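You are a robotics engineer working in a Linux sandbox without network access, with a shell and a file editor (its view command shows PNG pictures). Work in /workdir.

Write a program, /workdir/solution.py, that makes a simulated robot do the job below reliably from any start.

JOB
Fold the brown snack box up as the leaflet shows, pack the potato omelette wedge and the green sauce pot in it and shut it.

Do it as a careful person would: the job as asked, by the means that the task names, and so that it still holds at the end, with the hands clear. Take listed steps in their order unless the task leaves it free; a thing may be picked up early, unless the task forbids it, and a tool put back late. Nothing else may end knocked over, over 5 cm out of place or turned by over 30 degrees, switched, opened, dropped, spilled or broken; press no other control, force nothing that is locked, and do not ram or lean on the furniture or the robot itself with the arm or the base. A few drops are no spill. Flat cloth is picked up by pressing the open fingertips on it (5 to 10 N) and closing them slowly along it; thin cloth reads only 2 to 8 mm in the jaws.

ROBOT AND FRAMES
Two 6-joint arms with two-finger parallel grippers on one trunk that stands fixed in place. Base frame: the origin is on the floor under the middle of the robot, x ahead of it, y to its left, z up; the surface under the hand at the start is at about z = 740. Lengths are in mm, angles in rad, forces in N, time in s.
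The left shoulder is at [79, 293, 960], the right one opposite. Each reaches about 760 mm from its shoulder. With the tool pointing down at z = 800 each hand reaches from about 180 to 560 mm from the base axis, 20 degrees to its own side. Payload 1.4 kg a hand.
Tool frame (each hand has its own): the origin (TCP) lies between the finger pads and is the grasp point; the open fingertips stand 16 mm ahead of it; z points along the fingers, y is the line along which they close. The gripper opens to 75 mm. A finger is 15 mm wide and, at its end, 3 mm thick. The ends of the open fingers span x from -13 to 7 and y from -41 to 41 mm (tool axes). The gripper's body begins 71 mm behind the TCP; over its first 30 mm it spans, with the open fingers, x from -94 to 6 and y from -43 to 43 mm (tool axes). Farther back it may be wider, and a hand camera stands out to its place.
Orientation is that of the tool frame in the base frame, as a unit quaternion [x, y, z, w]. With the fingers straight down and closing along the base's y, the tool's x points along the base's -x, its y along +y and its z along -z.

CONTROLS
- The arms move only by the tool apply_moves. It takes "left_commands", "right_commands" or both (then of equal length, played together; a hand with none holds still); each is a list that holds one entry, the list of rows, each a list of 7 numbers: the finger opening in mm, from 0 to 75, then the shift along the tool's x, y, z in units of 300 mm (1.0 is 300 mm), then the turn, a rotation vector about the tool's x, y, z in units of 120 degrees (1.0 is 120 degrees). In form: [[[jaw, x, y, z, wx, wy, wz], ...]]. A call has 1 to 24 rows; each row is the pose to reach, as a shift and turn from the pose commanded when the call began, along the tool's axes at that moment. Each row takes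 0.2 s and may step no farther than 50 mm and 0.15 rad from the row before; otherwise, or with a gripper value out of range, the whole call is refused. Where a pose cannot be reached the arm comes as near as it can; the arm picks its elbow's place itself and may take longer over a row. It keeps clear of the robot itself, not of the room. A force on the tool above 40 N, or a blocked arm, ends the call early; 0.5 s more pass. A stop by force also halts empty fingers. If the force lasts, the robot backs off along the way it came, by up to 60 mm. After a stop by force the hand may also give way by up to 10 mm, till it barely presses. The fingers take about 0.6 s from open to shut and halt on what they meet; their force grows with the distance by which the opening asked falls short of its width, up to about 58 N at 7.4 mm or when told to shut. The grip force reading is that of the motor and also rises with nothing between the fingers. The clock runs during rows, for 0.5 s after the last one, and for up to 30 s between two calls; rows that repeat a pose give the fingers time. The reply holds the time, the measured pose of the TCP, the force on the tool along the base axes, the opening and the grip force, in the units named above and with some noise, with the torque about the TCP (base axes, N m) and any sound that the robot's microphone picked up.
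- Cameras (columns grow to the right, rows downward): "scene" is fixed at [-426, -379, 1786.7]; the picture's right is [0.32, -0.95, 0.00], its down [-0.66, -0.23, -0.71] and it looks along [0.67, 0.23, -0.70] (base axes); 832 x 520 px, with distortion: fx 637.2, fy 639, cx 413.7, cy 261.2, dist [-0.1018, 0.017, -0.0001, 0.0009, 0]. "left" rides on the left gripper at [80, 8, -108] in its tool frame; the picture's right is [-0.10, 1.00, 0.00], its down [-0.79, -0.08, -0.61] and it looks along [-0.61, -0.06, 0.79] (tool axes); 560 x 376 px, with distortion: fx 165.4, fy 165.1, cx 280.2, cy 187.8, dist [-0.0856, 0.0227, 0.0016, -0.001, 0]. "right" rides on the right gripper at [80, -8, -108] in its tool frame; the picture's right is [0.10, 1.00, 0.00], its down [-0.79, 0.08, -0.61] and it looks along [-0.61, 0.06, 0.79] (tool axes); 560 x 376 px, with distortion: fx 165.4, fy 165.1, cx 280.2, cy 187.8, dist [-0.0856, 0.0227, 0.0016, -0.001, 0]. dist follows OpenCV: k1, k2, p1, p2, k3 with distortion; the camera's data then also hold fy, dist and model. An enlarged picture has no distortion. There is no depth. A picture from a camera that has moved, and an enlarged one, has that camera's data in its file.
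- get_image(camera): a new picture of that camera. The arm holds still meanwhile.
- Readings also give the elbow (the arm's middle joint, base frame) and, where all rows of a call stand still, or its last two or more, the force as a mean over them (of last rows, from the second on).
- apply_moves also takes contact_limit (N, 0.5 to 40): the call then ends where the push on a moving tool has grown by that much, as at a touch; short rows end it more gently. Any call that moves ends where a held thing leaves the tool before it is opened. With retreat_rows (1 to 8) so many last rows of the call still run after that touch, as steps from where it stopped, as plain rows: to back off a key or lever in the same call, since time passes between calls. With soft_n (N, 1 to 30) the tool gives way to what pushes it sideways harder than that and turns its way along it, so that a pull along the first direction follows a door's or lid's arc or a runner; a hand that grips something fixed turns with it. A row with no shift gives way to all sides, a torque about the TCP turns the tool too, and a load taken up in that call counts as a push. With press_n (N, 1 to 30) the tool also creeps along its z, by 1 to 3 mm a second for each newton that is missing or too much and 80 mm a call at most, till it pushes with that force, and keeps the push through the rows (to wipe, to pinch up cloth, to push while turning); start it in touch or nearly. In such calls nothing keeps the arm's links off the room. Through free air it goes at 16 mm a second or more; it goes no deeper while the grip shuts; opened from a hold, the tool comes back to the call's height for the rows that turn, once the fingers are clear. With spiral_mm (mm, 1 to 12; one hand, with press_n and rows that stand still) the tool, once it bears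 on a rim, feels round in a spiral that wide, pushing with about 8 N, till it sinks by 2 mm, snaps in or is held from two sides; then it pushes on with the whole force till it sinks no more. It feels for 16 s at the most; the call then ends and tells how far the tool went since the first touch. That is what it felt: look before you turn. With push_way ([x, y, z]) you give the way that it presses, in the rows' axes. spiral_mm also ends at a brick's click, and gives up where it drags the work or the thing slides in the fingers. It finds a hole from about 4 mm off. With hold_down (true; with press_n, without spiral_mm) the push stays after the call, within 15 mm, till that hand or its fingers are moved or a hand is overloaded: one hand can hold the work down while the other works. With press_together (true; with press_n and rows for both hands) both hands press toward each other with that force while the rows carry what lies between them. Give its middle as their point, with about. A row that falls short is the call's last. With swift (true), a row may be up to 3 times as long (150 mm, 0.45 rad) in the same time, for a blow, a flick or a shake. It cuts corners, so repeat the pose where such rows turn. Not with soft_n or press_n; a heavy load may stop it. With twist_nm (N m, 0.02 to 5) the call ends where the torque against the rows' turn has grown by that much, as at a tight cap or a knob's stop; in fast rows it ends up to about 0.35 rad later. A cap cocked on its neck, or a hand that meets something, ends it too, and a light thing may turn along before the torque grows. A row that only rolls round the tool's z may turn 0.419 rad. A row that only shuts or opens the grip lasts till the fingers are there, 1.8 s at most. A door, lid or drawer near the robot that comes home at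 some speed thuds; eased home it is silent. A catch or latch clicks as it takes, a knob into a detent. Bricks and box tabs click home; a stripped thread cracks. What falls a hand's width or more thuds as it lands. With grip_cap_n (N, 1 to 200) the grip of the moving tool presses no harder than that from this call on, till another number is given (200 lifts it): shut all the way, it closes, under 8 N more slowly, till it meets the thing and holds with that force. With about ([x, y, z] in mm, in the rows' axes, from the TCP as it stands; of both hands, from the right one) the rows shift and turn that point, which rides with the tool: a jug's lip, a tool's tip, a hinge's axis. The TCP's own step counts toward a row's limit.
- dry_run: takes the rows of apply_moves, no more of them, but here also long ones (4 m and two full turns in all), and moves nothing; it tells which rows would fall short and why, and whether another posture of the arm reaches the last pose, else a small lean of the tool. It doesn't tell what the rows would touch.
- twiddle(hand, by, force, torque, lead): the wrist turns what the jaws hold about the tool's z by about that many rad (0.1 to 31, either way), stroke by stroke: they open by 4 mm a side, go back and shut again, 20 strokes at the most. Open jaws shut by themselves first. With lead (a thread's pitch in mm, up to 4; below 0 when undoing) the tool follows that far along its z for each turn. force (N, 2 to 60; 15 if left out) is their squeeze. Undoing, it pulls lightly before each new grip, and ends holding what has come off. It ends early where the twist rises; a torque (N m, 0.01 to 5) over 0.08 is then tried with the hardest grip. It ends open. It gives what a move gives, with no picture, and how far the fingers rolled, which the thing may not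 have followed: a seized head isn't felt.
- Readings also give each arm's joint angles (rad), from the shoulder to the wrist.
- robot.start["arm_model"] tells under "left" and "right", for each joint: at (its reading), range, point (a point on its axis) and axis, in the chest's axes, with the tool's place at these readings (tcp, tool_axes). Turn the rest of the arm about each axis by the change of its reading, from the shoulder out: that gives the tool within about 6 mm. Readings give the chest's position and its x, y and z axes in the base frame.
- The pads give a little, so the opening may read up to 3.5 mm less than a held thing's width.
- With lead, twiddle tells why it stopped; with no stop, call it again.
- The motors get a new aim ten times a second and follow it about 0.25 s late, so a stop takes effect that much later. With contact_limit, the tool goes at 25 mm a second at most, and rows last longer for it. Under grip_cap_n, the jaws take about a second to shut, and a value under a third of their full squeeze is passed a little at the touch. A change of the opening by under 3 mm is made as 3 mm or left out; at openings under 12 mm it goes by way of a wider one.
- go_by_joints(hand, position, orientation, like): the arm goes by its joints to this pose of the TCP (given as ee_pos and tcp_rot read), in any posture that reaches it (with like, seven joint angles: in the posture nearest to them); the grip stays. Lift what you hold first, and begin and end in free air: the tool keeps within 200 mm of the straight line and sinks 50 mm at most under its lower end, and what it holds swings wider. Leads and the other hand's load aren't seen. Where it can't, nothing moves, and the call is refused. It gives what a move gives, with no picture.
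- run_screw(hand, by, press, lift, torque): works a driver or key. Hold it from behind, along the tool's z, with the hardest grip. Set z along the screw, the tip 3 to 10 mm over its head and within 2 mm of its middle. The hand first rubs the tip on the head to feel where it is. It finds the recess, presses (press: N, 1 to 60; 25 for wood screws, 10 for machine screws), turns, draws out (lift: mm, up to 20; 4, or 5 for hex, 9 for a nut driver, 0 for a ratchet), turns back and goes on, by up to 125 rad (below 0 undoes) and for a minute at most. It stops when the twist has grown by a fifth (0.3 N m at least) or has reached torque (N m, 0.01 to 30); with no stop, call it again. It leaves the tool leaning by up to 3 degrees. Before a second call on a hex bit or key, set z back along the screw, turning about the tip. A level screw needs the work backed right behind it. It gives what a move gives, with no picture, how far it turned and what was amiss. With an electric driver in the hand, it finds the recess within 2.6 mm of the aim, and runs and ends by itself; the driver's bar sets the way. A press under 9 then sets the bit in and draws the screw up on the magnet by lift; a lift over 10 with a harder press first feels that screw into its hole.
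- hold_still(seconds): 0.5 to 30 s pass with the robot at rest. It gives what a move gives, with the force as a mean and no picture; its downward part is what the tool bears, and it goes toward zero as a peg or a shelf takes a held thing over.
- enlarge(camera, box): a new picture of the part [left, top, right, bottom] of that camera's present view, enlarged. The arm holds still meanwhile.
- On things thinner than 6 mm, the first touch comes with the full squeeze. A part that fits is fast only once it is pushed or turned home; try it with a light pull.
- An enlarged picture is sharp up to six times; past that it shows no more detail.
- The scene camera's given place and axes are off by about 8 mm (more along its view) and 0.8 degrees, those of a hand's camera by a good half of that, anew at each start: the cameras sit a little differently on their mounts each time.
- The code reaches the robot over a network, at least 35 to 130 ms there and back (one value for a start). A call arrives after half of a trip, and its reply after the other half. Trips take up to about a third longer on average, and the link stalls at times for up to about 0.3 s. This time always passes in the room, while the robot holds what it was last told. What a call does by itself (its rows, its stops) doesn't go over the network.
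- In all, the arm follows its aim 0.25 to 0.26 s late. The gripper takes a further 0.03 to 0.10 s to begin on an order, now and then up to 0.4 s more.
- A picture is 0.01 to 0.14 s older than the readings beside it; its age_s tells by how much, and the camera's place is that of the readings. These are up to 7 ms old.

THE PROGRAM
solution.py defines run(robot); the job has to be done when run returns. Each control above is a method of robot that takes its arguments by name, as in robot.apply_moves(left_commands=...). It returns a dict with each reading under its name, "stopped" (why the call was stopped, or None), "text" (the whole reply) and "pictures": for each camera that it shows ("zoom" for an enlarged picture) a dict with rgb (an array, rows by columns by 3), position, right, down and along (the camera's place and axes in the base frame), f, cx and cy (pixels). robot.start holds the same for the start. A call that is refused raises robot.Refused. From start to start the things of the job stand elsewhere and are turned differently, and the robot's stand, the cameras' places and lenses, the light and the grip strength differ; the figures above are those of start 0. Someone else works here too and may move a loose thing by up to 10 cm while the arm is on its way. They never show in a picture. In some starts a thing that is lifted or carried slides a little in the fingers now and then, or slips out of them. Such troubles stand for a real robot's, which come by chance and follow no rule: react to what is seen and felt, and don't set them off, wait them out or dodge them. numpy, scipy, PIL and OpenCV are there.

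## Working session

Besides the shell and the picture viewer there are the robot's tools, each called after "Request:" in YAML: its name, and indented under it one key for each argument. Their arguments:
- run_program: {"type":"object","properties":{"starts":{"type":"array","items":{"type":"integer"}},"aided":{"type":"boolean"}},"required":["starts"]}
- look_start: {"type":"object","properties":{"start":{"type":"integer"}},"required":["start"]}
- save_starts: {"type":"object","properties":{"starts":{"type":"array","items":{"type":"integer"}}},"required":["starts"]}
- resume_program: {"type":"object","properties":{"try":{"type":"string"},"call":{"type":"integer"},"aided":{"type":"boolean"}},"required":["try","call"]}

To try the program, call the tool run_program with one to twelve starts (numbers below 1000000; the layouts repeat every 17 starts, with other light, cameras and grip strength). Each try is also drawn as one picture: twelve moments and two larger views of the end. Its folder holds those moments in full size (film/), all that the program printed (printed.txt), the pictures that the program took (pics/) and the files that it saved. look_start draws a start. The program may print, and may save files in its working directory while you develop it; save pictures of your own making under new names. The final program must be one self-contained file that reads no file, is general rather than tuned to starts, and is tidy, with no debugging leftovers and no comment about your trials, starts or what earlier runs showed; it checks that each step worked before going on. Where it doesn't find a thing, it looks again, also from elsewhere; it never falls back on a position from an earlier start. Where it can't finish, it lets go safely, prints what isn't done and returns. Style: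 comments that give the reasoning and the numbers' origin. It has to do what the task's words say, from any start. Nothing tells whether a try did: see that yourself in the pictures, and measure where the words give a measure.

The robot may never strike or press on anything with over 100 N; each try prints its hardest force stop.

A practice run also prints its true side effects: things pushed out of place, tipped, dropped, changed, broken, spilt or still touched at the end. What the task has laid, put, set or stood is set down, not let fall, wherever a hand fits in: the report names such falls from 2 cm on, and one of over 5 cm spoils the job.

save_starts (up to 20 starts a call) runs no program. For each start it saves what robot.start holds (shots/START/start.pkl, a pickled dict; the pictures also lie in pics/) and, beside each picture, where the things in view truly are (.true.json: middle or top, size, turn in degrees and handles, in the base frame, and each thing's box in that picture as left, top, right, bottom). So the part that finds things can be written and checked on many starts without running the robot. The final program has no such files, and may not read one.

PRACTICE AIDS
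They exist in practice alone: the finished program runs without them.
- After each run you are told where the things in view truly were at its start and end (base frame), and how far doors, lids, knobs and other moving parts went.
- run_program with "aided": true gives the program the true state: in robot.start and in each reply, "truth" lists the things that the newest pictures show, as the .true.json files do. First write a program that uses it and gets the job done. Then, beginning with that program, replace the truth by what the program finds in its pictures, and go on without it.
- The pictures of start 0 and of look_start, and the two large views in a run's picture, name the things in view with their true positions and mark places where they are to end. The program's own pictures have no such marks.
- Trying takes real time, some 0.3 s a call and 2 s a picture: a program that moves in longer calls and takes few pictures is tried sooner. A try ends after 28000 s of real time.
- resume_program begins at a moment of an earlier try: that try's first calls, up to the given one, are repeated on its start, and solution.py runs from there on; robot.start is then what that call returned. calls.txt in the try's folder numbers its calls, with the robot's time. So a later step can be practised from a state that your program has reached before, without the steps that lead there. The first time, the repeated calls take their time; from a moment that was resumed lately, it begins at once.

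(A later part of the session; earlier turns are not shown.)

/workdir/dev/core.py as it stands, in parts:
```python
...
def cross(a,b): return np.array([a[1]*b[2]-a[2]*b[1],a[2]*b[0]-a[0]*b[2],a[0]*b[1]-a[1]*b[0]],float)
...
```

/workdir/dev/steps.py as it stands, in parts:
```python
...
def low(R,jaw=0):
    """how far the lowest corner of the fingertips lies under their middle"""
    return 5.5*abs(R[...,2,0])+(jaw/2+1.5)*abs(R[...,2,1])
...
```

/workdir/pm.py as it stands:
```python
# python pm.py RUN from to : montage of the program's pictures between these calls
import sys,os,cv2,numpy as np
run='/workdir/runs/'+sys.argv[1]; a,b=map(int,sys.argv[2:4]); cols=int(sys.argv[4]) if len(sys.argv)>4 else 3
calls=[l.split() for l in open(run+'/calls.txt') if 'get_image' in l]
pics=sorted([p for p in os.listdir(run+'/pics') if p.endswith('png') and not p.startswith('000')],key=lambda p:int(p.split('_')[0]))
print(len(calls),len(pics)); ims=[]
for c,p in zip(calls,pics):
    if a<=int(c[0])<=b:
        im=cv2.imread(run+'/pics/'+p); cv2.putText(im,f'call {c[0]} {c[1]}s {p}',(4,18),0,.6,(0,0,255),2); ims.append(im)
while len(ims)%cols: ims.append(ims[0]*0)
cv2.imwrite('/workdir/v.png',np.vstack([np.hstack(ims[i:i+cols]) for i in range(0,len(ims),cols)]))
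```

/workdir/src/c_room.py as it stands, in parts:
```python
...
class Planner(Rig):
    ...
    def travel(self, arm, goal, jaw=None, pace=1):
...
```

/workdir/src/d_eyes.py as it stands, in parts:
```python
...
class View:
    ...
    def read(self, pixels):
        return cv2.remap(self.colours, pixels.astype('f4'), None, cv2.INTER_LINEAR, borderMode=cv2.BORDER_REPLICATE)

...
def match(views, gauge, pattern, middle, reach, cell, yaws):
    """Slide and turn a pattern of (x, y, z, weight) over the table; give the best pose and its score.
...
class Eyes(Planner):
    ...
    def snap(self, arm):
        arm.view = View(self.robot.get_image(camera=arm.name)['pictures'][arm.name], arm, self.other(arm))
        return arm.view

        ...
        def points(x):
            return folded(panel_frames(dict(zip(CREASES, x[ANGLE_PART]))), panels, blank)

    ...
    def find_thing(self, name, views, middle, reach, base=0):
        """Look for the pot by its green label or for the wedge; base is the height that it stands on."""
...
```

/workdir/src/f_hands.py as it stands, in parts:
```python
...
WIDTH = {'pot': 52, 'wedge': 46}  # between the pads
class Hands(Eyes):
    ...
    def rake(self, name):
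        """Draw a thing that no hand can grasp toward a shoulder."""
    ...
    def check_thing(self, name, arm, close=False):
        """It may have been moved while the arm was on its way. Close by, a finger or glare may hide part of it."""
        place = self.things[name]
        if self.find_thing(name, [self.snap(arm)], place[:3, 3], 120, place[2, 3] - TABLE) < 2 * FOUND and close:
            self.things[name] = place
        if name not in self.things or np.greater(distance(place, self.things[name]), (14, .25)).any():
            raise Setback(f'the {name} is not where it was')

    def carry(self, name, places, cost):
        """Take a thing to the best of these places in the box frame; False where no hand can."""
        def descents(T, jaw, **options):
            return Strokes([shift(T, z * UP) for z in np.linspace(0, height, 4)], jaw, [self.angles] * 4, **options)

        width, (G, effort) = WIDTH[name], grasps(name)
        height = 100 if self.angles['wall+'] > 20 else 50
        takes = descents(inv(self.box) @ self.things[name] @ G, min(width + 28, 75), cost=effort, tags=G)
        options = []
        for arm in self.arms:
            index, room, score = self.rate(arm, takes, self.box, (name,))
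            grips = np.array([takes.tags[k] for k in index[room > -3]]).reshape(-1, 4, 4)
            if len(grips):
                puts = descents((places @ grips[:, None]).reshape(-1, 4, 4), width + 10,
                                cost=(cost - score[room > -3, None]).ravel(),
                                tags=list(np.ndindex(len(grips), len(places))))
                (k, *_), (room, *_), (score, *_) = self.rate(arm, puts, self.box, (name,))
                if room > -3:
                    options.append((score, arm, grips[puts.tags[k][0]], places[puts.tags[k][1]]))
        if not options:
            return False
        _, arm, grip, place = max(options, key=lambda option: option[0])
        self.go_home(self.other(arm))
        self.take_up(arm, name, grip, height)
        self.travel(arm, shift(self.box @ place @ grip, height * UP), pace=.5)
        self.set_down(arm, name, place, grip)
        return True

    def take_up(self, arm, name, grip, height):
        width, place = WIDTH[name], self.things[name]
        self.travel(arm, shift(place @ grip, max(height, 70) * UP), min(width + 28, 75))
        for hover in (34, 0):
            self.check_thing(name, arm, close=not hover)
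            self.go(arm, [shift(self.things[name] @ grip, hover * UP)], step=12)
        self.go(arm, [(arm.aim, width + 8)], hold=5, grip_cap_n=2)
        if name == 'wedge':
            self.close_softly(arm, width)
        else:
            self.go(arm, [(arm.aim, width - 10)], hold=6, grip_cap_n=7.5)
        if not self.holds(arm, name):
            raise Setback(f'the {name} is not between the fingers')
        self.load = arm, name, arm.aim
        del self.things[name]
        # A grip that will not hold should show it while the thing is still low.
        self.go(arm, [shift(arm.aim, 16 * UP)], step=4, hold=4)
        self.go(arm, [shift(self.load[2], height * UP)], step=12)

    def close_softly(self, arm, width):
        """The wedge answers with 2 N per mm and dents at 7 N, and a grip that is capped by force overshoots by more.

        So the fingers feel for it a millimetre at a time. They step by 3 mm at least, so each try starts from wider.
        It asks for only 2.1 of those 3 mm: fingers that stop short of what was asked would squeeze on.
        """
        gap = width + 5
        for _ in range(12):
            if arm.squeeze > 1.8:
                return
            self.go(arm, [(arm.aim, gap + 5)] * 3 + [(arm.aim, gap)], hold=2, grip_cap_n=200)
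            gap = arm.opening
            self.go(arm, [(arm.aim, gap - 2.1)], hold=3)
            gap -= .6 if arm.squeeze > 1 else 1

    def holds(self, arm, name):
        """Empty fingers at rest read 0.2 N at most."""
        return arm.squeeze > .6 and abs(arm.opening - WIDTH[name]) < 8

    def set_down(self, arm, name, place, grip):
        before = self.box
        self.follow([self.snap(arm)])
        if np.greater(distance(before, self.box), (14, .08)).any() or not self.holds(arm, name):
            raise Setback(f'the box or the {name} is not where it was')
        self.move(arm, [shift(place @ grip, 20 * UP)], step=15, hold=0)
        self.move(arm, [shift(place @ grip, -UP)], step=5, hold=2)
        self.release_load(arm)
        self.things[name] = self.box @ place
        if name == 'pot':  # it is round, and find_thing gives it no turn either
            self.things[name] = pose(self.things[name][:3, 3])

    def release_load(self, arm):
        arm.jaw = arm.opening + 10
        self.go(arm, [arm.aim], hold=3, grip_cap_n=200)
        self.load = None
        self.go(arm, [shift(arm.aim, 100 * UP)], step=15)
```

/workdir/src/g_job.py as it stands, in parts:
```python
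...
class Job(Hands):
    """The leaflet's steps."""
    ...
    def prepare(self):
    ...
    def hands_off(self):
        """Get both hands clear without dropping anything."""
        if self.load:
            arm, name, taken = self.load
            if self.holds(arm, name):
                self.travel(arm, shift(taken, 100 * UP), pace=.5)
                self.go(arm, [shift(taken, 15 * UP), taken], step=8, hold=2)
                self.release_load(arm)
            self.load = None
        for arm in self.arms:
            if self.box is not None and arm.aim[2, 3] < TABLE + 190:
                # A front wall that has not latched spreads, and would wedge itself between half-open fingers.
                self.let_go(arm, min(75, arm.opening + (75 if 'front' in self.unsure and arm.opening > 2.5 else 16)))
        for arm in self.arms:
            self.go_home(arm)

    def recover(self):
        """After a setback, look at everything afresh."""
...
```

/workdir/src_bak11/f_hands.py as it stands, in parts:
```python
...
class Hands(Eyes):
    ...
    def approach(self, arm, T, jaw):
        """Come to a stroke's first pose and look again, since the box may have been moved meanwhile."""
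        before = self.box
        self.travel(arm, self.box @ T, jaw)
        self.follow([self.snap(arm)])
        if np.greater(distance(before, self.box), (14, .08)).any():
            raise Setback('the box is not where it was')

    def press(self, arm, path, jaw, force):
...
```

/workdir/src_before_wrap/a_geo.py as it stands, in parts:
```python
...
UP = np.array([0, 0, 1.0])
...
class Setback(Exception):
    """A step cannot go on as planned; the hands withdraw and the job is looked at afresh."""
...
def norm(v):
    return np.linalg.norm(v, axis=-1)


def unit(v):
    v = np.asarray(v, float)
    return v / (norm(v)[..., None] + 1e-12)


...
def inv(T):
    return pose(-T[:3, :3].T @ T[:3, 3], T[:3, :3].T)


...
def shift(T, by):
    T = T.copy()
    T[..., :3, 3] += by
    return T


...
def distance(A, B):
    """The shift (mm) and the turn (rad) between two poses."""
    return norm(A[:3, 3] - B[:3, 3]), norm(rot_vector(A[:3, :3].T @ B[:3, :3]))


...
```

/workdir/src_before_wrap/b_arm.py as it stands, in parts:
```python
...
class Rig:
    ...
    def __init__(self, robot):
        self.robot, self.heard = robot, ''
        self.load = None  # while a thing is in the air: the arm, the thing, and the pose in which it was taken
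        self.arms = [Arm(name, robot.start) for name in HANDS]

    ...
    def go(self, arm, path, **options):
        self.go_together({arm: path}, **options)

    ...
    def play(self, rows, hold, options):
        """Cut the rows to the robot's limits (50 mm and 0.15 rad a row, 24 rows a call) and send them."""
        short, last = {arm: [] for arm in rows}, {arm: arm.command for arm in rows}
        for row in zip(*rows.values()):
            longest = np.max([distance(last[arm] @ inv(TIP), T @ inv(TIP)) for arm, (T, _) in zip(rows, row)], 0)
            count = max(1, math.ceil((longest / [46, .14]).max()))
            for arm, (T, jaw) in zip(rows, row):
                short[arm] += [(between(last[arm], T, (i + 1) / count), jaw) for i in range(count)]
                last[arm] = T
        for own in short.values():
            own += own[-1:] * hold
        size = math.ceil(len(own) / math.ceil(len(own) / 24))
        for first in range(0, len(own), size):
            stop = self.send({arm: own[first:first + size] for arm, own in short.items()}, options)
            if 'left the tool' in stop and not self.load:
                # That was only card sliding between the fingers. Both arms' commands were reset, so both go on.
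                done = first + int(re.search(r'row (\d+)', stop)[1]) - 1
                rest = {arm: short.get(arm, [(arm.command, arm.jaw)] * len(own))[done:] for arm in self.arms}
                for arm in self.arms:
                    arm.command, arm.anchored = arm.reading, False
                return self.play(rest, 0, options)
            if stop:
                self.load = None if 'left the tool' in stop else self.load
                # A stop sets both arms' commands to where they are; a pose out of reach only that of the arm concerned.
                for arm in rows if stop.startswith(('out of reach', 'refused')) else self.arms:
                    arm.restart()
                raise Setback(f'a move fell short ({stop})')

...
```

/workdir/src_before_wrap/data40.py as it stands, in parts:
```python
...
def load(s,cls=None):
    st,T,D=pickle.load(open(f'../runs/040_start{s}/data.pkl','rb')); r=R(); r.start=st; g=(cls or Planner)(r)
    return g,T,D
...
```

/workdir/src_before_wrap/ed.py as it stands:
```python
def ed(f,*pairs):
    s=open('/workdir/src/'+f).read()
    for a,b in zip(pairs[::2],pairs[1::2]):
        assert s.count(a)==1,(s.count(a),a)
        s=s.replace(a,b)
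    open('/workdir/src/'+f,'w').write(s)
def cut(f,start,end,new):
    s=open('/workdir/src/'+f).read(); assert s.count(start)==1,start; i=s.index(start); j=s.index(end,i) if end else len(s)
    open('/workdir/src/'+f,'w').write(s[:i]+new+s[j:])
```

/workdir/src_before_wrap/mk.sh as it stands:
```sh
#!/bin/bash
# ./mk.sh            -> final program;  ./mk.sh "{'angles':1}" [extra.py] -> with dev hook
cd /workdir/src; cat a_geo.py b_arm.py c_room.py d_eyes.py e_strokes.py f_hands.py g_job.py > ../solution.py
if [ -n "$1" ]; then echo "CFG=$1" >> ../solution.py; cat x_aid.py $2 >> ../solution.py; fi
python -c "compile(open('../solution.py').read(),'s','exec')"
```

View /workdir/v.png

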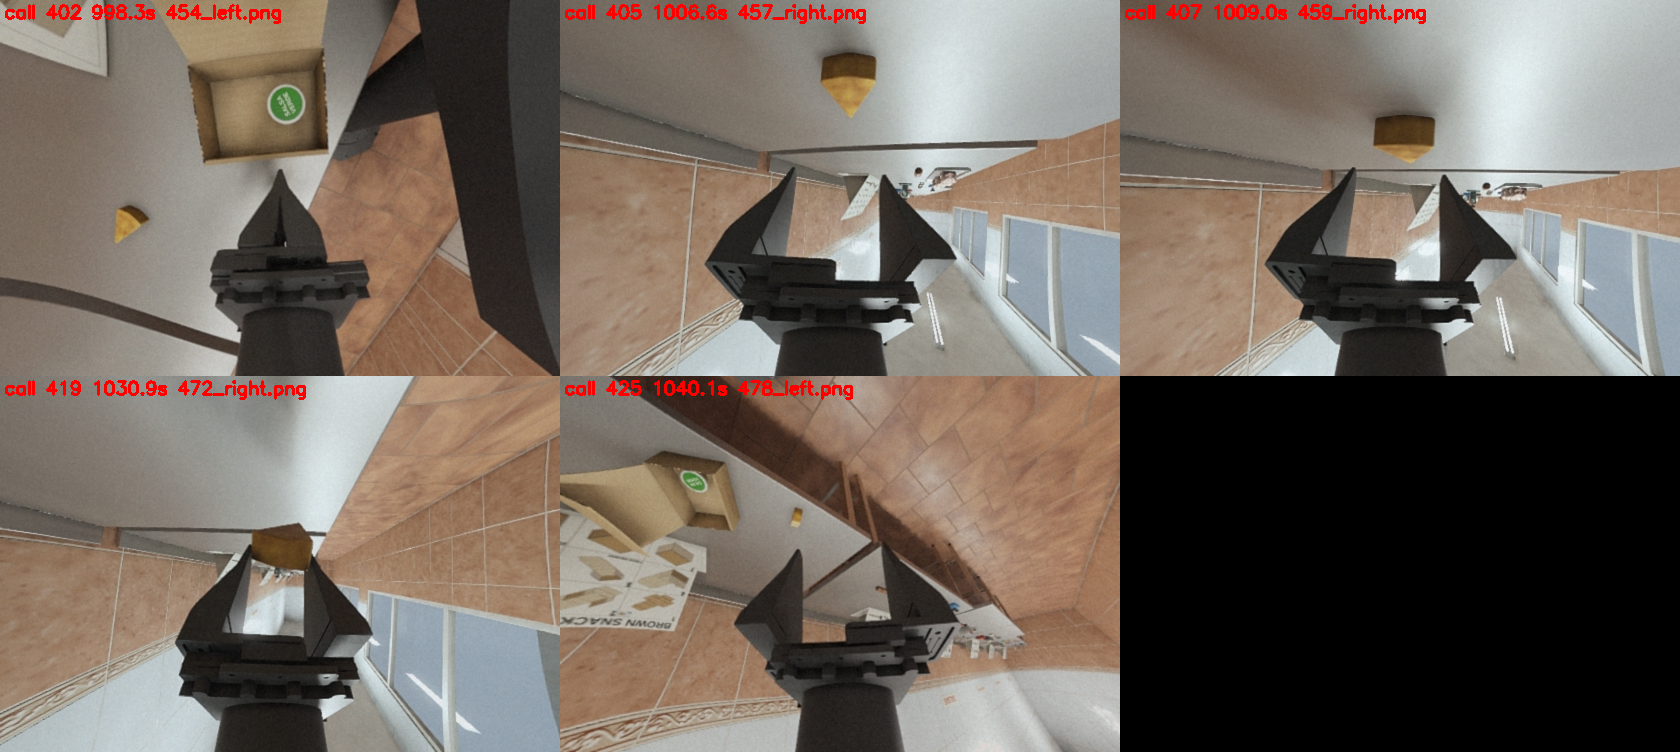

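```bash
cd /workdir; ls runs | grep -E '^07[2-8]' | tr '\n' ' '; cat src/x_wedge5.py; for r in runs/078_*; do echo $r; head -12 $r/grips.txt | cut -c1-170; done | head -50
```

```text
072_start77 073_start85 073_start86 073_start87 073_start88 073_start90 073_start91 073_start94 073_start96 073_start97 073_start98 074_start19 074_start20 074_start38 074_start85 074_start87 074_start98 075_start20 075_start38 075_start85 075_start98 076_start38 077_start20 077_start38 077_start54 077_start64 077_start87 077_start98 078_start20 078_start38 078_start85 078_start87 078_start98 class Halt(Exception): pass
def take_up(s,arm,name,grip,height):
    place=s.things[name]
    s.travel(arm, shift(place @ grip, 70 * UP), 74)
    for hover in (34, 0):
        s.check_thing(name, arm, close=not hover)
        s.go(arm, [shift(s.things[name] @ grip, hover * UP)], step=12)
    T=arm.aim; out=[]
    F=open('grips.txt','w')
    for k in range(24):
        s.go(arm,[(T,54)],hold=5,grip_cap_n=2); n=s.robot.n
        s.close_softly(arm,46)
        L=f'{(s.robot.n-n)/2:.1f}:{arm.opening:.1f}/{arm.squeeze:.1f}'
        s.load=arm,name,T
        try:
            s.go(arm,[shift(T,22*UP)],step=4,hold=1)
            s.go(arm,[shift(T,[20,0,24]),shift(T,[0,20,24]),shift(T,22*UP)],step=25,hold=2); s.snap(arm); t=s.robot.T['potato omelette wedge']
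            L+=f'>{arm.squeeze:.1f}z{t["centre"][2]-752:.0f}t{t.get("tilt",0):.0f}'
            s.go(arm,[T],step=5,hold=2)
        except Setback as w: L+='L'
        s.load=None; arm.jaw=62+k%5*.3; s.go(arm,[T],hold=2,grip_cap_n=200); print(L,end=' ',file=F,flush=True)
        if k%4==3:
            s.go(arm,[(shift(T,60*UP),74)])
            s.find_thing(name,[s.snap(arm)],place[:3,3],120)
            if name not in s.things: break
            T=s.things[name]@grip; s.go(arm,[shift(T,34*UP),T],step=12)
    s.go(arm,[shift(T,100*UP)])
    raise Halt
Job.take_up=take_up
def finish(s):
    s.prepare()
    with contextlib.suppress(Halt):
        for _ in range(4):
            try:
                if not s.carry('wedge',np.array([inv(s.box)@s.things['wedge']]),np.zeros(1)): s.rake('wedge')
            except Setback as w: print(w); s.recover()
runs/078_start20
4.0:45.6/2.2>2.1z13t2 5.5:45.0/3.0>3.1z14t2 4.0:45.3/2.2>1.6z19t1 5.5:44.3/4.8>3.8z22t1 9.0:40.6/1.9>2.1z18t4 9.0:40.0/3.0>3.3z21t1 9.0:40.3/2.3>2.6z26t0 9.0:40.3/1.6>1.6
runs/078_start38
4.0:45.6/2.2>1.6z11t1 4.0:45.1/2.9>2.9z13t1 5.0:43.7/6.8>6.2z15t1 4.0:45.4/2.4>1.9z12t3 4.0:45.6/2.1>1.8z14t4 4.0:45.4/2.7>2.8z16t1 5.0:43.7/6.5>6.5z17t1 4.0:45.4/2.4>2.0
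runs/078_start85
4.0:45.8/3.2>2.6z4t0 4.0:45.8/2.9>2.4z3t5 4.0:45.4/2.5>2.0z3t0 5.5:44.4/4.2>4.2z3t0 4.0:45.8/3.7L 4.0:45.6/2.8>2.0z16t1 4.0:45.1/3.1>3.1z7t1 4.0:45.4/2.3>2.3z3t5 3.0:46.3
runs/078_start87
4.0:45.6/2.5>1.9z14t1 4.0:45.2/2.3>2.5z15t1 4.0:45.7/2.1>1.1z16t4 4.0:45.4/2.1>2.0z19t1 4.5:45.2/3.5>3.7z16t1 4.0:45.6/2.2>1.2z15t2 4.0:45.2/2.4>2.1z12t1 5.5:44.5/4.8>4.8
runs/078_start98
4.0:45.7/3.6>3.0z24t0 4.0:45.7/2.8>2.9z26t1 4.0:45.6/3.2>3.0z23t0 4.0:45.4/4.1>4.1z29t1 4.0:45.6/2.3>2.8z28t0 3.0:45.8/2.1>2.2z23t0 4.0:45.6/2.5>1.9z21t0 4.0:45.4/2.3>2.5
```

```bash
cd /workdir; for r in runs/073_*; do echo -n "$(basename $r): "; grep -E 'take_up|set_down|release_load' $r/log.txt | grep -oE '(take_up|set_down|release_load) [lr] \[[^]]*\].*jaw [0-9./]+' | sed -E 's/take_up/t/; s/set_down/s/; s/release_load/R/; s/ [lr] \[-?[0-9]+ -?[0-9]+ (-?[0-9]+)\].*jaw /\1:/' | grep -E ':4[0-9]\.|^R' | tr '\n' ' ' | sed -E 's/(R[^ ]* )+/| /g' | cut -c1-420; echo; done; grep -l 'left the tool' runs/06[3-7]*/printed.txt runs/073*/printed.txt
```

```text
073_start85: | l [-26. 300.   3.] err [-3. -2. -1.] jaw 61 | l [-23. 301. 100.] err [-0. -0. -5.] jaw 61 | l [-37. -22.   9.] err [-1.  2.  0.] jaw 62 | l [-37. -23. 106.] err [-0.  2. -2.] jaw 62 | r [ 63. 229.  12.] err [0. 0. 4.] jaw 55 | r [ 65. 229. 103.] err [ 2.  1. -4.] jaw 55 | l [27.  7.  6.] err [-4.  1. -1.] jaw 54 | l [ 31.   6. 105.] err [-0.  1. -3.] jaw 54 

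073_start86: | l [-208.  339.    1.] err [-1. -2. -2.] jaw 62 | l [-207.  340.  101.] err [ 1. -1. -2.] jaw 62 | r [102. 349.   4.] err [-1. -3. -2.] jaw 54 | r [103. 350. 102.] err [-0. -1. -5.] jaw 54 | l [-37. -22.   7.] err [-1.  2. -1.] jaw 62 | l [-36. -23. 106.] err [ 1.  1. -2.] jaw 62 | r [48.  2.  7.] err [-2. -1. -2.] jaw 54 | r [ 51.   2. 105.] err [-0. -1. -3.] jaw 54 

073_start87: | l [ 48. 382.   1.] err [-2. -1. -2.] jaw 62 | l [ 50. 383. 102.] err [-1. -0. -1.] jaw 62 | l [ 74. 436.   1.] err [-3.  1. -4.] jaw 54 | l [ 74. 434. 102.] err [-2. -0. -3.] jaw 54 | l [-31.  -4.   6.] err [-4. -1. -1.] jaw 62 | l [-28.  -2. 104.] err [-1.  1. -4.] jaw 62 | l [-214.  231.    4.] err [-5. -3. -2.] jaw 55 | l [-210.  235.  106.] err [-1.  2.  0.] jaw 55 | l [-207.  209.    2.] err [-3. -0. -1.] jaw 

073_start88: | l [-167.  283.    1.] err [-1. -1. -2.] jaw 61 | l [-165.  283.  100.] err [ 1. -2. -3.] jaw 61 | l [-74. 354.   5.] err [-0. -3. -1.] jaw 54 | l [-74. 356. 104.] err [-0. -0. -3.] jaw 54 | l [-38. -23.   7.] err [-2.  1. -2.] jaw 62 | l [-36. -24. 109.] err [0. 1. 0.] jaw 62 | l [28.  7.  5.] err [-4.  1. -2.] jaw 54 | l [ 31.   7. 106.] err [-0.  1. -1.] jaw 54 

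073_start90: | l [-41. -23.   6.] err [-5.  2. -2.] jaw 63 | l [-37. -23. 106.] err [-0.  1. -3.] jaw 63 | r [21. -3.  6.] err [-4. -3. -2.] jaw 55 | r [ 25.   0. 108.] err [ 1. -0. -1.] jaw 55 

073_start91: | r [43. -5.  6.] err [-2. -2. -2.] jaw 61 | r [ 46.  -4. 108.] err [ 1. -1. -1.] jaw 61 | l [-44. -18.   6.] err [-2. -0. -2.] jaw 55 | l [-42. -18. 106.] err [-0.  1. -2.] jaw 55 

073_start94: | l [130. 317.   1.] err [-2.  0. -2.] jaw 61 | l [132. 317. 100.] err [-1.  0. -3.] jaw 61 | l [-40. -23.   5.] err [-4.  1. -3.] jaw 62 | l [-37. -23. 107.] err [-1.  1. -2.] jaw 62 | r [34. -3.  5.] err [-1. -2. -2.] jaw 54 | r [ 37.  -1. 107.] err [ 1. -0. -1.] jaw 54 

073_start96: | l [-16. 430.   1.] err [-1. -1. -2.] jaw 61 | l [-16. 432. 100.] err [-1.  1. -3.] jaw 61 | l [-39. -24.   6.] err [-2.  0. -3.] jaw 61 | l [-36. -23. 105.] err [ 0.  2. -3.] jaw 61 | r [46. -4.  8.] err [-2. -1. -1.] jaw 54 | r [ 49.  -4. 107.] err [ 1. -2. -1.] jaw 54 

073_start97: | l [-319.  315.    2.] err [-2. -1. -1.] jaw 61 | l [-318.  315.  101.] err [-2. -1. -2.] jaw 61 | l [ 34. -22.   6.] err [-3.  2. -2.] jaw 61 | l [ 37. -24. 109.] err [1. 0. 1.] jaw 61 | l [-37.   7.   9.] err [-2.  1.  1.] jaw 54 | l [-33.   7. 108.] err [1. 1. 0.] jaw 54 

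073_start98: | l [-30. 367.   4.] err [-2. -1. -2.] jaw 52 | l [-31. 369. 103.] err [-3.  1. -3.] jaw 52 | l [-38. -25.   8.] err [-1.  2. -1.] jaw 61 | l [-37. -25. 107.] err [-0.  1. -2.] jaw 61 | l [42. -2.  5.] err [-2.  0. -2.] jaw 53 | l [ 43.  -1. 105.] err [-1.  1. -2.] jaw 53 
```

```bash
cd /workdir; python - <<'E'
import glob,re,numpy as np
for r in sorted(glob.glob('runs/07[23]_*')):
    out=[];cur=[]
    for l in open(r+'/log.txt'):
        m=re.match(r'\s+\d+ (take_up|set_down|release_load) .*jaw ([\d.]+)(?:/([\d.]+))?',l)
        if m:
            if m[1]=='release_load':
                if cur and float(cur[-1][0])<48: out.append(f'{cur[-1][0]}:'+'>'.join(c[1] or '0' for c in cur[-5:]))
                cur=[]
            else: cur.append((m[2],m[3]))
    print(r[-11:],*out)
A=[]
for r in glob.glob('runs/078_*/grips.txt'):
    A+=[tuple(map(float,m)) for m in re.findall(r':([\d.]+)/([\d.]+)>([\d.]+)z(-?\d+)t(\d+)',open(r).read())]
A=np.array(A); print(len(A),np.percentile(A[:,1],[0,10,25,50,75,90,100]),np.percentile(A[:,2],[0,5,10,25,50,75,90,100]))
for lo,hi in ((0,2.2),(2.2,2.6),(2.6,3.2),(3.2,9)):
    B=A[(A[:,1]>=lo)&(A[:,1]<hi)]; print(lo,hi,len(B),'drop',np.percentile(B[:,1]-B[:,2],[50,90,100]).round(1),'tilt',np.percentile(B[:,4],[50,90,100]))
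E
grep -l 'left the tool' runs/06[3-7]*/printed.txt runs/073*/printed.txt runs/079*/printed.txt; cat runs/078_start38/grips.txt; echo; cat runs/078_start87/grips.txt
```

```text
072_start77 45.4:3.4>3.6>3.5>3.7>3.4 46.1:2.9>3.1>2.9>2.9>2.5 46.4:2.5>1.8>1.5>2.4>2.7 45.4:4.4>4.7>4.7>5.1>5.0 45.9:2.6>3.5>2.8>2.8>2.4 45.4:3.6>3.1>3.5>3.6>3.3 45.4:4.7>4.4>4.6>4.1>4.8 45.3:4.7>4.3>4.3>4.1>4.2
073_start85 44.9:5.7>5.2>5.2>5.7>5.5 44.4:5.4>4.9>4.5>4.8>4.9
073_start86 44.4:5.8>5.7>5.6>5.1>5.3 44.4:6.0>5.8>5.0>5.5>5.3
073_start87 44.4:5.7>5.0>5.9>4.6>5.0 44.5:4.5>4.3>4.5>4.5>4.3 44.4:5.1>5.2>5.3>4.6>4.9 41.7:4.6>4.4>5.0>5.0>4.5
073_start88 44.5:5.4>5.2>5.4>5.7>5.6 44.6:5.0>5.2>6.1>5.4>4.9
073_start90 44.5:4.6>4.8>5.0>4.6>5.0
073_start91 45.1:5.4>5.2>5.7>5.3>4.9
073_start94 44.4:5.0>5.0>5.0>4.6>5.3
073_start96 44.4:4.4>4.4>4.6>4.6>4.5
073_start97 44.6:5.1>5.0>6.0>4.7>5.6
073_start98 42.1:3.2>3.2>3.1>3.3>3.3 43.4:3.2>3.4>3.7>2.8>3.7
115 [1.2 2.  2.2 2.5 3.2 4.7 6.9] [1.   1.4  1.6  1.9  2.3  3.   4.76 7.3 ]
0 2.2 24 drop [0.  0.5 1. ] tilt [1.  5.4 9. ]
2.2 2.6 34 drop [0.4 0.9 1.4] tilt [1. 3. 7.]
2.6 3.2 23 drop [0.2 1.  1.6] tilt [ 1.   4.8 11. ]
3.2 9 34 drop [0.2 0.9 1.2] tilt [1.  1.7 2. ]
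4.0:45.6/2.2>1.6z11t1 4.0:45.1/2.9>2.9z13t1 5.0:43.7/6.8>6.2z15t1 4.0:45.4/2.4>1.9z12t3 4.0:45.6/2.1>1.8z14t4 4.0:45.4/2.7>2.8z16t1 5.0:43.7/6.5>6.5z17t1 4.0:45.4/2.4>2.0z17t1 5.0:43.7/6.8>6.3z14t1 4.0:45.4/2.9>2.3z16t2 4.0:45.1/2.8>3.0z13t2 4.0:45.6/2.1>1.4z14t6 5.0:43.7/6.0>6.2z16t1 4.0:45.4/2.3>1.8z12t1 4.0:45.8/2.2>1.5z8t7 4.0:45.4/2.3>2.1z11t3 5.0:43.7/6.5>6.3z15t1 4.0:45.4/2.5>1.4z18t0 4.0:45.1/3.5>2.8z15t1 5.0:45.1/3.2>2.0z16t1 5.0:43.7/6.9>7.3z16t1 5.0:44.9/2.7>3.1z15t1 4.0:45.6/2.1>1.6z12t9 4.0:45.4/3.2>2.0z11t2 
4.0:45.6/2.5>1.9z14t1 4.0:45.2/2.3>2.5z15t1 4.0:45.7/2.1>1.1z16t4 4.0:45.4/2.1>2.0z19t1 4.5:45.2/3.5>3.7z16t1 4.0:45.6/2.2>1.2z15t2 4.0:45.2/2.4>2.1z12t1 5.5:44.5/4.8>4.8z13t1 4.0:45.4/2.4>2.5z13t1 5.5:44.7/4.7>4.8z18t1 4.0:45.4/2.8>2.3z22t0 4.5:45.1/3.3>2.8z12t2 4.0:45.6/2.4>1.5z17t2 5.0:45.1/3.3>3.4z16t1 5.0:45.1/3.2>2.3z16t1 5.5:44.5/4.6>5.1z15t1 5.5:44.9/4.6>4.5z13t2 4.0:45.7/2.6>1.6z17t5 4.0:45.4/3.0>2.5z10t2 4.0:45.1/3.7>2.9z15t1 4.0:45.6/2.1>2.2z19t2 4.0:45.1/3.2>2.7z14t1 5.5:44.5/4.7>5.0z17t1 4.0:45.4/2.8>2.3z15t1 
```

```bash
cd /workdir; cat runs/078_start85/grips.txt; echo; grep -n -B7 -A3 '!' runs/078_start85/log.txt | cut -c1-150 | head -70
```

```text
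4.0:45.8/3.2>2.6z4t0 4.0:45.8/2.9>2.4z3t5 4.0:45.4/2.5>2.0z3t0 5.5:44.4/4.2>4.2z3t0 4.0:45.8/3.7L 4.0:45.6/2.8>2.0z16t1 4.0:45.1/3.1>3.1z7t1 4.0:45.4/2.3>2.3z3t5 3.0:46.3/2.2>2.0z12t1 4.0:44.6/6.6>6.2z10t1 4.0:45.6/2.8>1.8z6t11 4.0:45.1/2.1>1.9z8t8 4.0:44.9/6.0>6.6z9t1 3.0:46.6/2.2>1.8z12t1 3.0:46.1/2.7>1.1z4t0 4.0:45.4/2.6>2.0z12t1 3.0:46.1/3.9>3.0z8t2 4.5:45.6/4.7>4.6z11t1 3.0:46.3/2.4>1.0z2t3 5.5:44.4/4.6>4.7z11t1 
44-    97 close_softly r [192. 208.   5.] err [-0. -1. -4.] jaw 48 |  [408 -17 -41 t0]
45-    98 close_softly r [191. 205.   4.] err [-2. -3. -4.] jaw 45.6/2.0 |  [408 -17 -41 t0]
46-    99 close_softly r [191. 205.   4.] err [-1. -4. -4.] jaw 48 |  [408 -17 -41 t0]
47-    100 close_softly r [193. 208.   5.] err [-0. -1. -3.] jaw 45.1/2.5 |  [408 -17 -41 t0]
48-    101 take_up r [188. 197.  11.] err [ -4. -11. -20.] jaw 45.1/3.0 |  [408 -17 -41 t0]
49-    102 take_up r [184. 204.  17.] err [ -8.  -5. -13.] jaw 45.1/3.1 |  [408 -17 -41 t0]
50-    104 take_up r [193. 205.   9.] err [ 0. -4.  1.] jaw 45.1/3.7 |  [408 -17 -41 t0]
51:   ! 105 stopped in row 3 (right hand): the arm was blocked (hand on something outside); the commanded pose is now the measured one
52-  RECOVER
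53-    106 let_go r [192. 204.   4.] err [-0.  0. -0.] jaw 62 |  [408 -17 -41 t0]
54-    107 let_go r [196. 203.   4.] err [ 3. -1. -0.] jaw 75 |  [408 -17 -41 t0]
--
65-    133 close_softly r [197. 206.   5.] err [-2. -4. -3.] jaw 48.0/0.4 |  [408 -17 -41 t0]
66-    134 close_softly r [198. 206.   5.] err [-2. -4. -3.] jaw 50 |  [408 -17 -41 t0]
67-    135 close_softly r [198. 206.   5.] err [-2. -4. -3.] jaw 47.0/0.6 |  [408 -17 -41 t0]
68-    136 close_softly r [197. 205.   4.] err [-2. -5. -4.] jaw 49 |  [408 -17 -41 t0]
69-    137 close_softly r [199. 207.   5.] err [-1. -3. -4.] jaw 46.1/0.7 |  [408 -17 -41 t0]
70-    138 close_softly r [198. 206.   5.] err [-1. -4. -3.] jaw 48 |  [408 -17 -41 t0]
71-    139 close_softly r [197. 205.   4.] err [-2. -5. -4.] jaw 45.6/1.7 |  [408 -17 -41 t0]
72:   ! 140 stopped in row 6 (right hand): the arm was blocked (hand on something outside); the commanded pose is now the measured one
73-  RECOVER
74-    141 let_go r [198. 204.   4.] err [1. 0. 4.] jaw 48 |  [408 -17 -41 t0]
75-    142 let_go r [197. 207.   4.] err [1. 3. 4.] jaw 63 |  [408 -17 -41 t0]
--
126-    211 close_softly r [199. 200.   6.] err [ 0. -0. -2.] jaw 50 |  [408 -17 -41 t0]
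127-    212 close_softly r [199. 200.   6.] err [ 0. -0. -2.] jaw 47.3/0.4 |  [408 -17 -41 t0]
128-    213 close_softly r [199. 200.   6.] err [-0. -0. -2.] jaw 49 |  [408 -17 -41 t0]
129-    214 close_softly r [199. 200.   6.] err [-0. -0. -2.] jaw 46.3/0.9 |  [408 -17 -41 t0]
130-    215 close_softly r [199. 200.   6.] err [-0.  0. -2.] jaw 48 |  [408 -17 -41 t0]
131-    216 close_softly r [199. 200.   6.] err [-0.  0. -2.] jaw 45.6/1.9 |  [408 -17 -41 t0]
132-    217 close_softly r [198. 200.   6.] err [-1.  0. -2.] jaw 47 |  [408 -17 -41 t0]
133:   ! 218 stopped in row 2 (right hand): the held thing left the tool; the commanded pose is now the measured one
134-    219 close_softly r [199. 201.   6.] err [-0.  1. -3.] jaw 44.4/4.2 |  [408 -17 -41 t0]
135-    220 take_up r [195. 195.  15.] err [ -4.  -5. -15.] jaw 44.4/4.4 |  [408 -17 -41 t0]
136-    221 take_up r [188. 190.   1.] err [-11. -11. -29.] jaw 44.4/4.2 |  [408 -17 -41 t0]
--
145-    231 close_softly r [196. 196.   5.] err [-2. -1. -4.] jaw 50 |  [408 -17 -41 t0]
146-    232 close_softly r [196. 196.   5.] err [-2. -0. -4.] jaw 46.8/0.9 |  [408 -17 -41 t0]
147-    233 close_softly r [195. 196.   4.] err [-2. -0. -4.] jaw 49 |  [408 -17 -41 t0]
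148-    234 close_softly r [195. 196.   4.] err [-2. -0. -4.] jaw 46.3/1.5 |  [408 -17 -41 t0]
149-    235 close_softly r [195. 196.   4.] err [-2. -0. -4.] jaw 48 |  [408 -17 -41 t0]
150-    236 close_softly r [195. 197.   4.] err [-2.  0. -4.] jaw 45.8/3.7 |  [408 -17 -41 t0]
151-    237 take_up r [193. 192.  16.] err [ -4.  -5. -14.] jaw 45.8/2.7 |  [408 -17 -41 t0]
152:   ! 238 stopped in row 5 (right hand): the force on the tool passed its limit at 40 N (the readings are from after the stop); the commanded pose 
153-    239 take_up r [198. 197.   5.] err [ 0.  1. -4.] jaw 63 |  [408 -17 -41 t0]
154-    240 take_up r [198. 196.   5.] err [ 0. -1. -3.] jaw 54 |  [408 -17 -41 t0]
155-    241 close_softly r [198. 196.   5.] err [ 1. -0. -4.] jaw 51 |  [408 -17 -41 t0]
--
312-    410 close_softly r [193. 158.   5.] err [-0. -2. -4.] jaw 51 |  [408 -17 -41 t0]
313-    411 close_softly r [194. 160.   5.] err [ 0. -0. -3.] jaw 48.0/0.5 |  [408 -17 -41 t0]
314-    412 close_softly r [193. 159.   5.] err [-0. -1. -3.] jaw 50 |  [408 -17 -41 t0]
315-    413 close_softly r [193. 160.   5.] err [-1. -0. -3.] jaw 47.3/1.0 |  [408 -17 -41 t0]
316-    414 close_softly r [193. 160.   5.] err [-1. -0. -3.] jaw 49 |  [408 -17 -41 t0]
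317-    415 close_softly r [193. 160.   5.] err [-1. -0. -3.] jaw 46.6/1.9 |  [408 -17 -41 t0]
318-    416 close_softly r [192. 160.   5.] err [-1. -0. -3.] jaw 47.8/0.6 |  [408 -17 -41 t0]
319:   ! 417 stopped in row 2 (right hand): the held thing left the tool; the commanded pose is now the measured one
320-    418 close_softly r [192. 160.   5.] err [-1.  0. -3.] jaw 45.6/4.7 |  [408 -17 -41 t0]
321-    419 take_up r [190. 155.  18.] err [ -4.  -5. -12.] jaw 45.6/5.1 |  [408 -17 -41 t0]
322-    420 take_up r [186. 155.  16.] err [ -7.  -5. -14.] jaw 45.6/4.6 |  [408 -17 -41 t0]
--
339-    439 close_softly r [193. 159.   7.] err [-1. -1. -1.] jaw 50 |  [408 -17 -41 t0]
340-    440 close_softly r [192. 159.   7.] err [-1. -2. -1.] jaw 47 |  [408 -17 -41 t0]
341-    441 close_softly r [192. 158.   7.] err [-1. -2. -2.] jaw 49 |  [408 -17 -41 t0]
342-    442 close_softly r [192. 159.   7.] err [-1. -2. -2.] jaw 46.3/0.8 |  [408 -17 -41 t0]
343-    443 close_softly r [192. 158.   6.] err [-2. -2. -3.] jaw 48 |  [408 -17 -41 t0]
344-    444 close_softly r [192. 158.   6.] err [-2. -2. -2.] jaw 45.6/2.0 |  [408 -17 -41 t0]
345-    445 close_softly r [192. 158.   6.] err [-2. -2. -3.] jaw 47 |  [408 -17 -41 t0]
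346:   ! 446 stopped in row 3 (right hand): the held thing left the tool; the commanded pose is now the measured one
347-    447 close_softly r [192. 159.   5.] err [-2. -1. -3.] jaw 44.4/4.6 |  [408 -17 -41 t0]
348-    448 take_up r [189. 155.  17.] err [ -4.  -6. -14.] jaw 44.4/5.3 |  [408 -17 -41 t0]
```

```bash
cd /workdir; python - <<'E'
import glob,re,numpy as np
for r in sorted(glob.glob('runs/073_*')+glob.glob('runs/078_start85')+glob.glob('runs/067_*')):
    L=open(r+'/log.txt').read().split('\n'); out=[]
    for i,l in enumerate(L):
        if re.match(r'\s+\d+ (pot|wedge) ',l) and i>0 and 'take_up' in L[i-1] and 'take_up' in L[i+1]:
            e=[re.search(r'err \[(.*?)\]',x)[1].replace('.','').split() for x in (L[i-1],L[i+1])]
            nxt=[x for x in L[i+2:i+60] if 'take_up' in x and float(re.search(r'\[(.*?)\]',x)[1].split()[2])>12][:1]
            z=re.search(r'err \[(.*?)\]',nxt[0])[1].replace('.','').split()[2] if nxt else ''
            out.append(l.split()[1][0]+','.join(e[0])+'>'+','.join(e[1])+'^'+z)
    print(r[-11:],*out[:7])
E
```

```text
067_start68 p-0,-2,2>-1,-2,1^-4 p-1,2,0>-1,2,1^-5 w-0,1,2>-4,-2,-4^-11 w2,0,7>2,-1,1^4 w-0,-1,5>-3,2,-1^-8 w-1,-0,-0>-0,-1,3^-17
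067_start72 p-1,-1,-0>-1,-1,0^-3 w-1,-1,0>-1,-1,-1^-10 p-3,-0,-1>-4,0,-2^-4 w-2,-1,-1>-1,-1,0^-4
067_start77 p-2,-3,0>-2,-2,-0^-3 p-1,0,0>-3,-1,-0^-4 w-1,-1,2>-0,0,1^-7
067_start81 w0,-1,0>-0,-2,-0^-3 p-1,0,2>-1,-0,3^-12 w-2,-3,-1>-0,-2,-1^-6
073_start85 p-0,-1,0>0,-2,0^-5 p-2,-1,0>-1,-1,-0^-5 w1,1,3>1,2,3^-8 w-1,-2,1>-2,-2,0^-5
073_start86 p-0,-1,-0>0,-0,0^-4 w1,-0,-1>0,-0,1^-11 p-1,-2,-0>-2,0,-1^-4 w-2,0,1>-1,1,2^-11
073_start87 p-2,-1,2>-2,-2,1^-4 w-0,1,-1>-1,2,1^-5 p-2,-2,-1>-1,-2,0^-3 w-2,-1,1>-2,-0,0^-6 w-2,-1,0>-3,0,-0^-4 w-2,0,-0>-3,-0,-0^-3
073_start88 p-2,-2,1>-3,-2,-2^-3 w-0,-1,2>1,-2,1^-9 p-2,1,0>-4,1,-1^-3 w-1,2,3>-1,1,3^-6
073_start90 p-2,-1,1>-3,-2,0^-8 w-1,0,2>-1,0,2^-12
073_start91 p-1,-1,1>-1,-1,1^-5 w1,1,3>-1,1,1^-8
073_start94 p-0,-0,0>-0,-2,1^-5 p-1,-0,0>-1,-1,0^-2 w-2,0,2>-2,0,2^-9
073_start96 p-1,2,-1>-2,2,-1^-2 p-1,1,-2>-1,1,-0^-3 w-2,-6,-4>1,-2,1^-5
073_start97 p-1,-3,-1>0,-2,-0^-2 p-2,-1,-1>-4,2,-3^-2 w-0,2,2>-1,1,3^-8
073_start98 w-2,0,1>-2,-0,1^-4 p-0,0,1>0,-0,3^-10 w-2,-0,-1>-2,-0,0^-5
078_start85 w-2,-3,-2>-3,-5,-5^-13 w-1,-2,-6>-2,-0,5^2 w1,1,2>-0,-0,3^-9 w1,0,-4>-0,-3,-3^-14 w1,0,-5>0,-3,-4^-15 w1,0,-4>0,-0,-1^-16 w0,2,-4>0,-2,-3^-13
```

```bash
cd /workdir/src; python - <<'E'
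from ed import *
ed('f_hands.py','''        if not self.holds(arm, name):
            raise Setback(f'the {name} is not between the fingers')
        self.load = arm, name, arm.aim
        del self.things[name]
        # A grip that will not hold should show it while the thing is still low.
        self.go(arm, [shift(arm.aim, 16 * UP)], step=4, hold=4)
        self.go(arm, [shift(self.load[2], height * UP)], step=12)
''','''        # Empty fingers at rest read 0.2 N at most.
        if arm.squeeze < .6 or abs(arm.opening - width) > 8:
            raise Setback(f'the {name} is not between the fingers')
        taken = arm.aim
        self.load = arm, taken
        del self.things[name]
        # A grip that will not hold should show it while the thing is still low. Under 1.5 N the wedge tips in it.
        self.go(arm, [shift(taken, 18 * UP)], step=4, hold=4)
        if arm.squeeze < 1.3:
            raise Setback(f'the {name} sits too loosely in the fingers')
        self.go(arm, [shift(taken, height * UP)], step=12)
''','''            if arm.squeeze > 1.8:
''','''            if arm.squeeze > 2.4:
''','''    def holds(self, arm, name):
        """Empty fingers at rest read 0.2 N at most."""
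        return arm.squeeze > .6 and abs(arm.opening - WIDTH[name]) < 8

''','','''        if np.greater(distance(before, self.box), (14, .08)).any() or not self.holds(arm, name):
            raise Setback(f'the box or the {name} is not where it was')
''','''        if np.greater(distance(before, self.box), (14, .08)).any():
            raise Setback('the box is not where it was')
''','''    def release_load(self, arm):
''','''    def put_back(self):
        """However slack the grip has become, the fingers open only once they are down at the table again."""
        arm, taken = self.load
        if norm((arm.aim - taken)[:2, 3]) > 25:
            self.travel(arm, shift(taken, 100 * UP), pace=.5)
        with contextlib.suppress(Setback):  # a stop on the way down means that the table is reached
            self.go(arm, [shift(taken, 10 * UP)], step=12, hold=0)
            self.go(arm, [taken], step=4, hold=2)
        self.release_load(arm)

    def release_load(self, arm):
''')
ed('g_job.py','''            arm, name, taken = self.load
            if self.holds(arm, name):
                self.travel(arm, shift(taken, 100 * UP), pace=.5)
                self.go(arm, [shift(taken, 15 * UP), taken], step=8, hold=2)
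                self.release_load(arm)
            self.load = None
''','''            self.put_back()
''')
ed('b_arm.py','''                self.load = None if 'left the tool' in stop else self.load
''','''                if 'left the tool' in stop and self.load[0].squeeze < .6:
                    self.load = None
''','''the arm, the thing, and the pose in which it was taken''','''the arm, and the pose in which it took it''')
E
cat > x_wedge6.py <<'E'
class Halt(Exception): pass
def take_up(s,arm,name,grip,height):
    place=s.things[name]
    s.travel(arm, shift(place @ grip, 70 * UP), 74)
    for hover in (34, 0):
        s.check_thing(name, arm, close=not hover)
        s.go(arm, [shift(s.things[name] @ grip, hover * UP)], step=12)
    T=arm.aim; out=[]
    F=open('grips.txt','a')
    for k in range(18):
        s.go(arm,[(T,54)],hold=5,grip_cap_n=2); n=s.robot.n
        s.close_softly(arm,46)
        L=f'{(s.robot.n-n)/2:.1f}:{arm.opening:.1f}/{arm.squeeze:.1f}'
        s.load=arm,T
        try:
            s.go(arm,[shift(T,18*UP)],step=4,hold=4); L+=f'>{arm.squeeze:.1f}'
            w=unit((arm.points[0]-T[:3,3])*[1,1,0])
            s.go(arm,[shift(T,40*UP)],step=12)
            s.go(arm,[shift(T,40*UP+60*w),shift(T,40*UP+30*w+30*np.cross(w,UP)),shift(T,40*UP)],step=30,hold=1); s.snap(arm); t=s.robot.T['potato omelette wedge']
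            L+=f'>{arm.squeeze:.1f}z{t["centre"][2]-752:.0f}t{t.get("tilt",0):.0f}'
            s.go(arm,[shift(T,10*UP)],step=12,hold=0); s.go(arm,[T],step=4,hold=2)
        except Setback as w: L+='L'
        s.load=None; arm.jaw=62+k%5*.3; s.go(arm,[T],hold=2,grip_cap_n=200); print(L,end=' ',file=F,flush=True)
        if k%2==1:
            s.go(arm,[(shift(T,60*UP),74)])
            s.find_thing(name,[s.snap(arm)],place[:3,3],120)
            if name not in s.things: break
            T=s.things[name]@grip; s.go(arm,[shift(T,34*UP),T],step=12)
    s.go(arm,[shift(T,100*UP)])
    raise Halt
Job.take_up=take_up
def finish(s):
    s.prepare()
    with contextlib.suppress(Halt):
        for _ in range(4):
            try:
                if not s.carry('wedge',np.array([inv(s.box)@s.things['wedge']]),np.zeros(1)): s.rake('wedge')
            except Setback as w: print(w); s.recover()
E
./mk.sh "{}" x_wedge6.py; grep -n 'holds(arm\|self.load' *_*.py | grep -v '^x_'
```

```text
b_arm.py:144:        self.load = None  # while a thing is in the air: the arm, and the pose in which it took it
b_arm.py:212:            if 'left the tool' in stop and not self.load:
b_arm.py:220:                if 'left the tool' in stop and self.load[0].squeeze < .6:
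b_arm.py:221:                    self.load = None
f_hands.py:397:        self.load = arm, taken
f_hands.py:434:        arm, taken = self.load
f_hands.py:445:        self.load = None
g_job.py:390:        if self.load:
```

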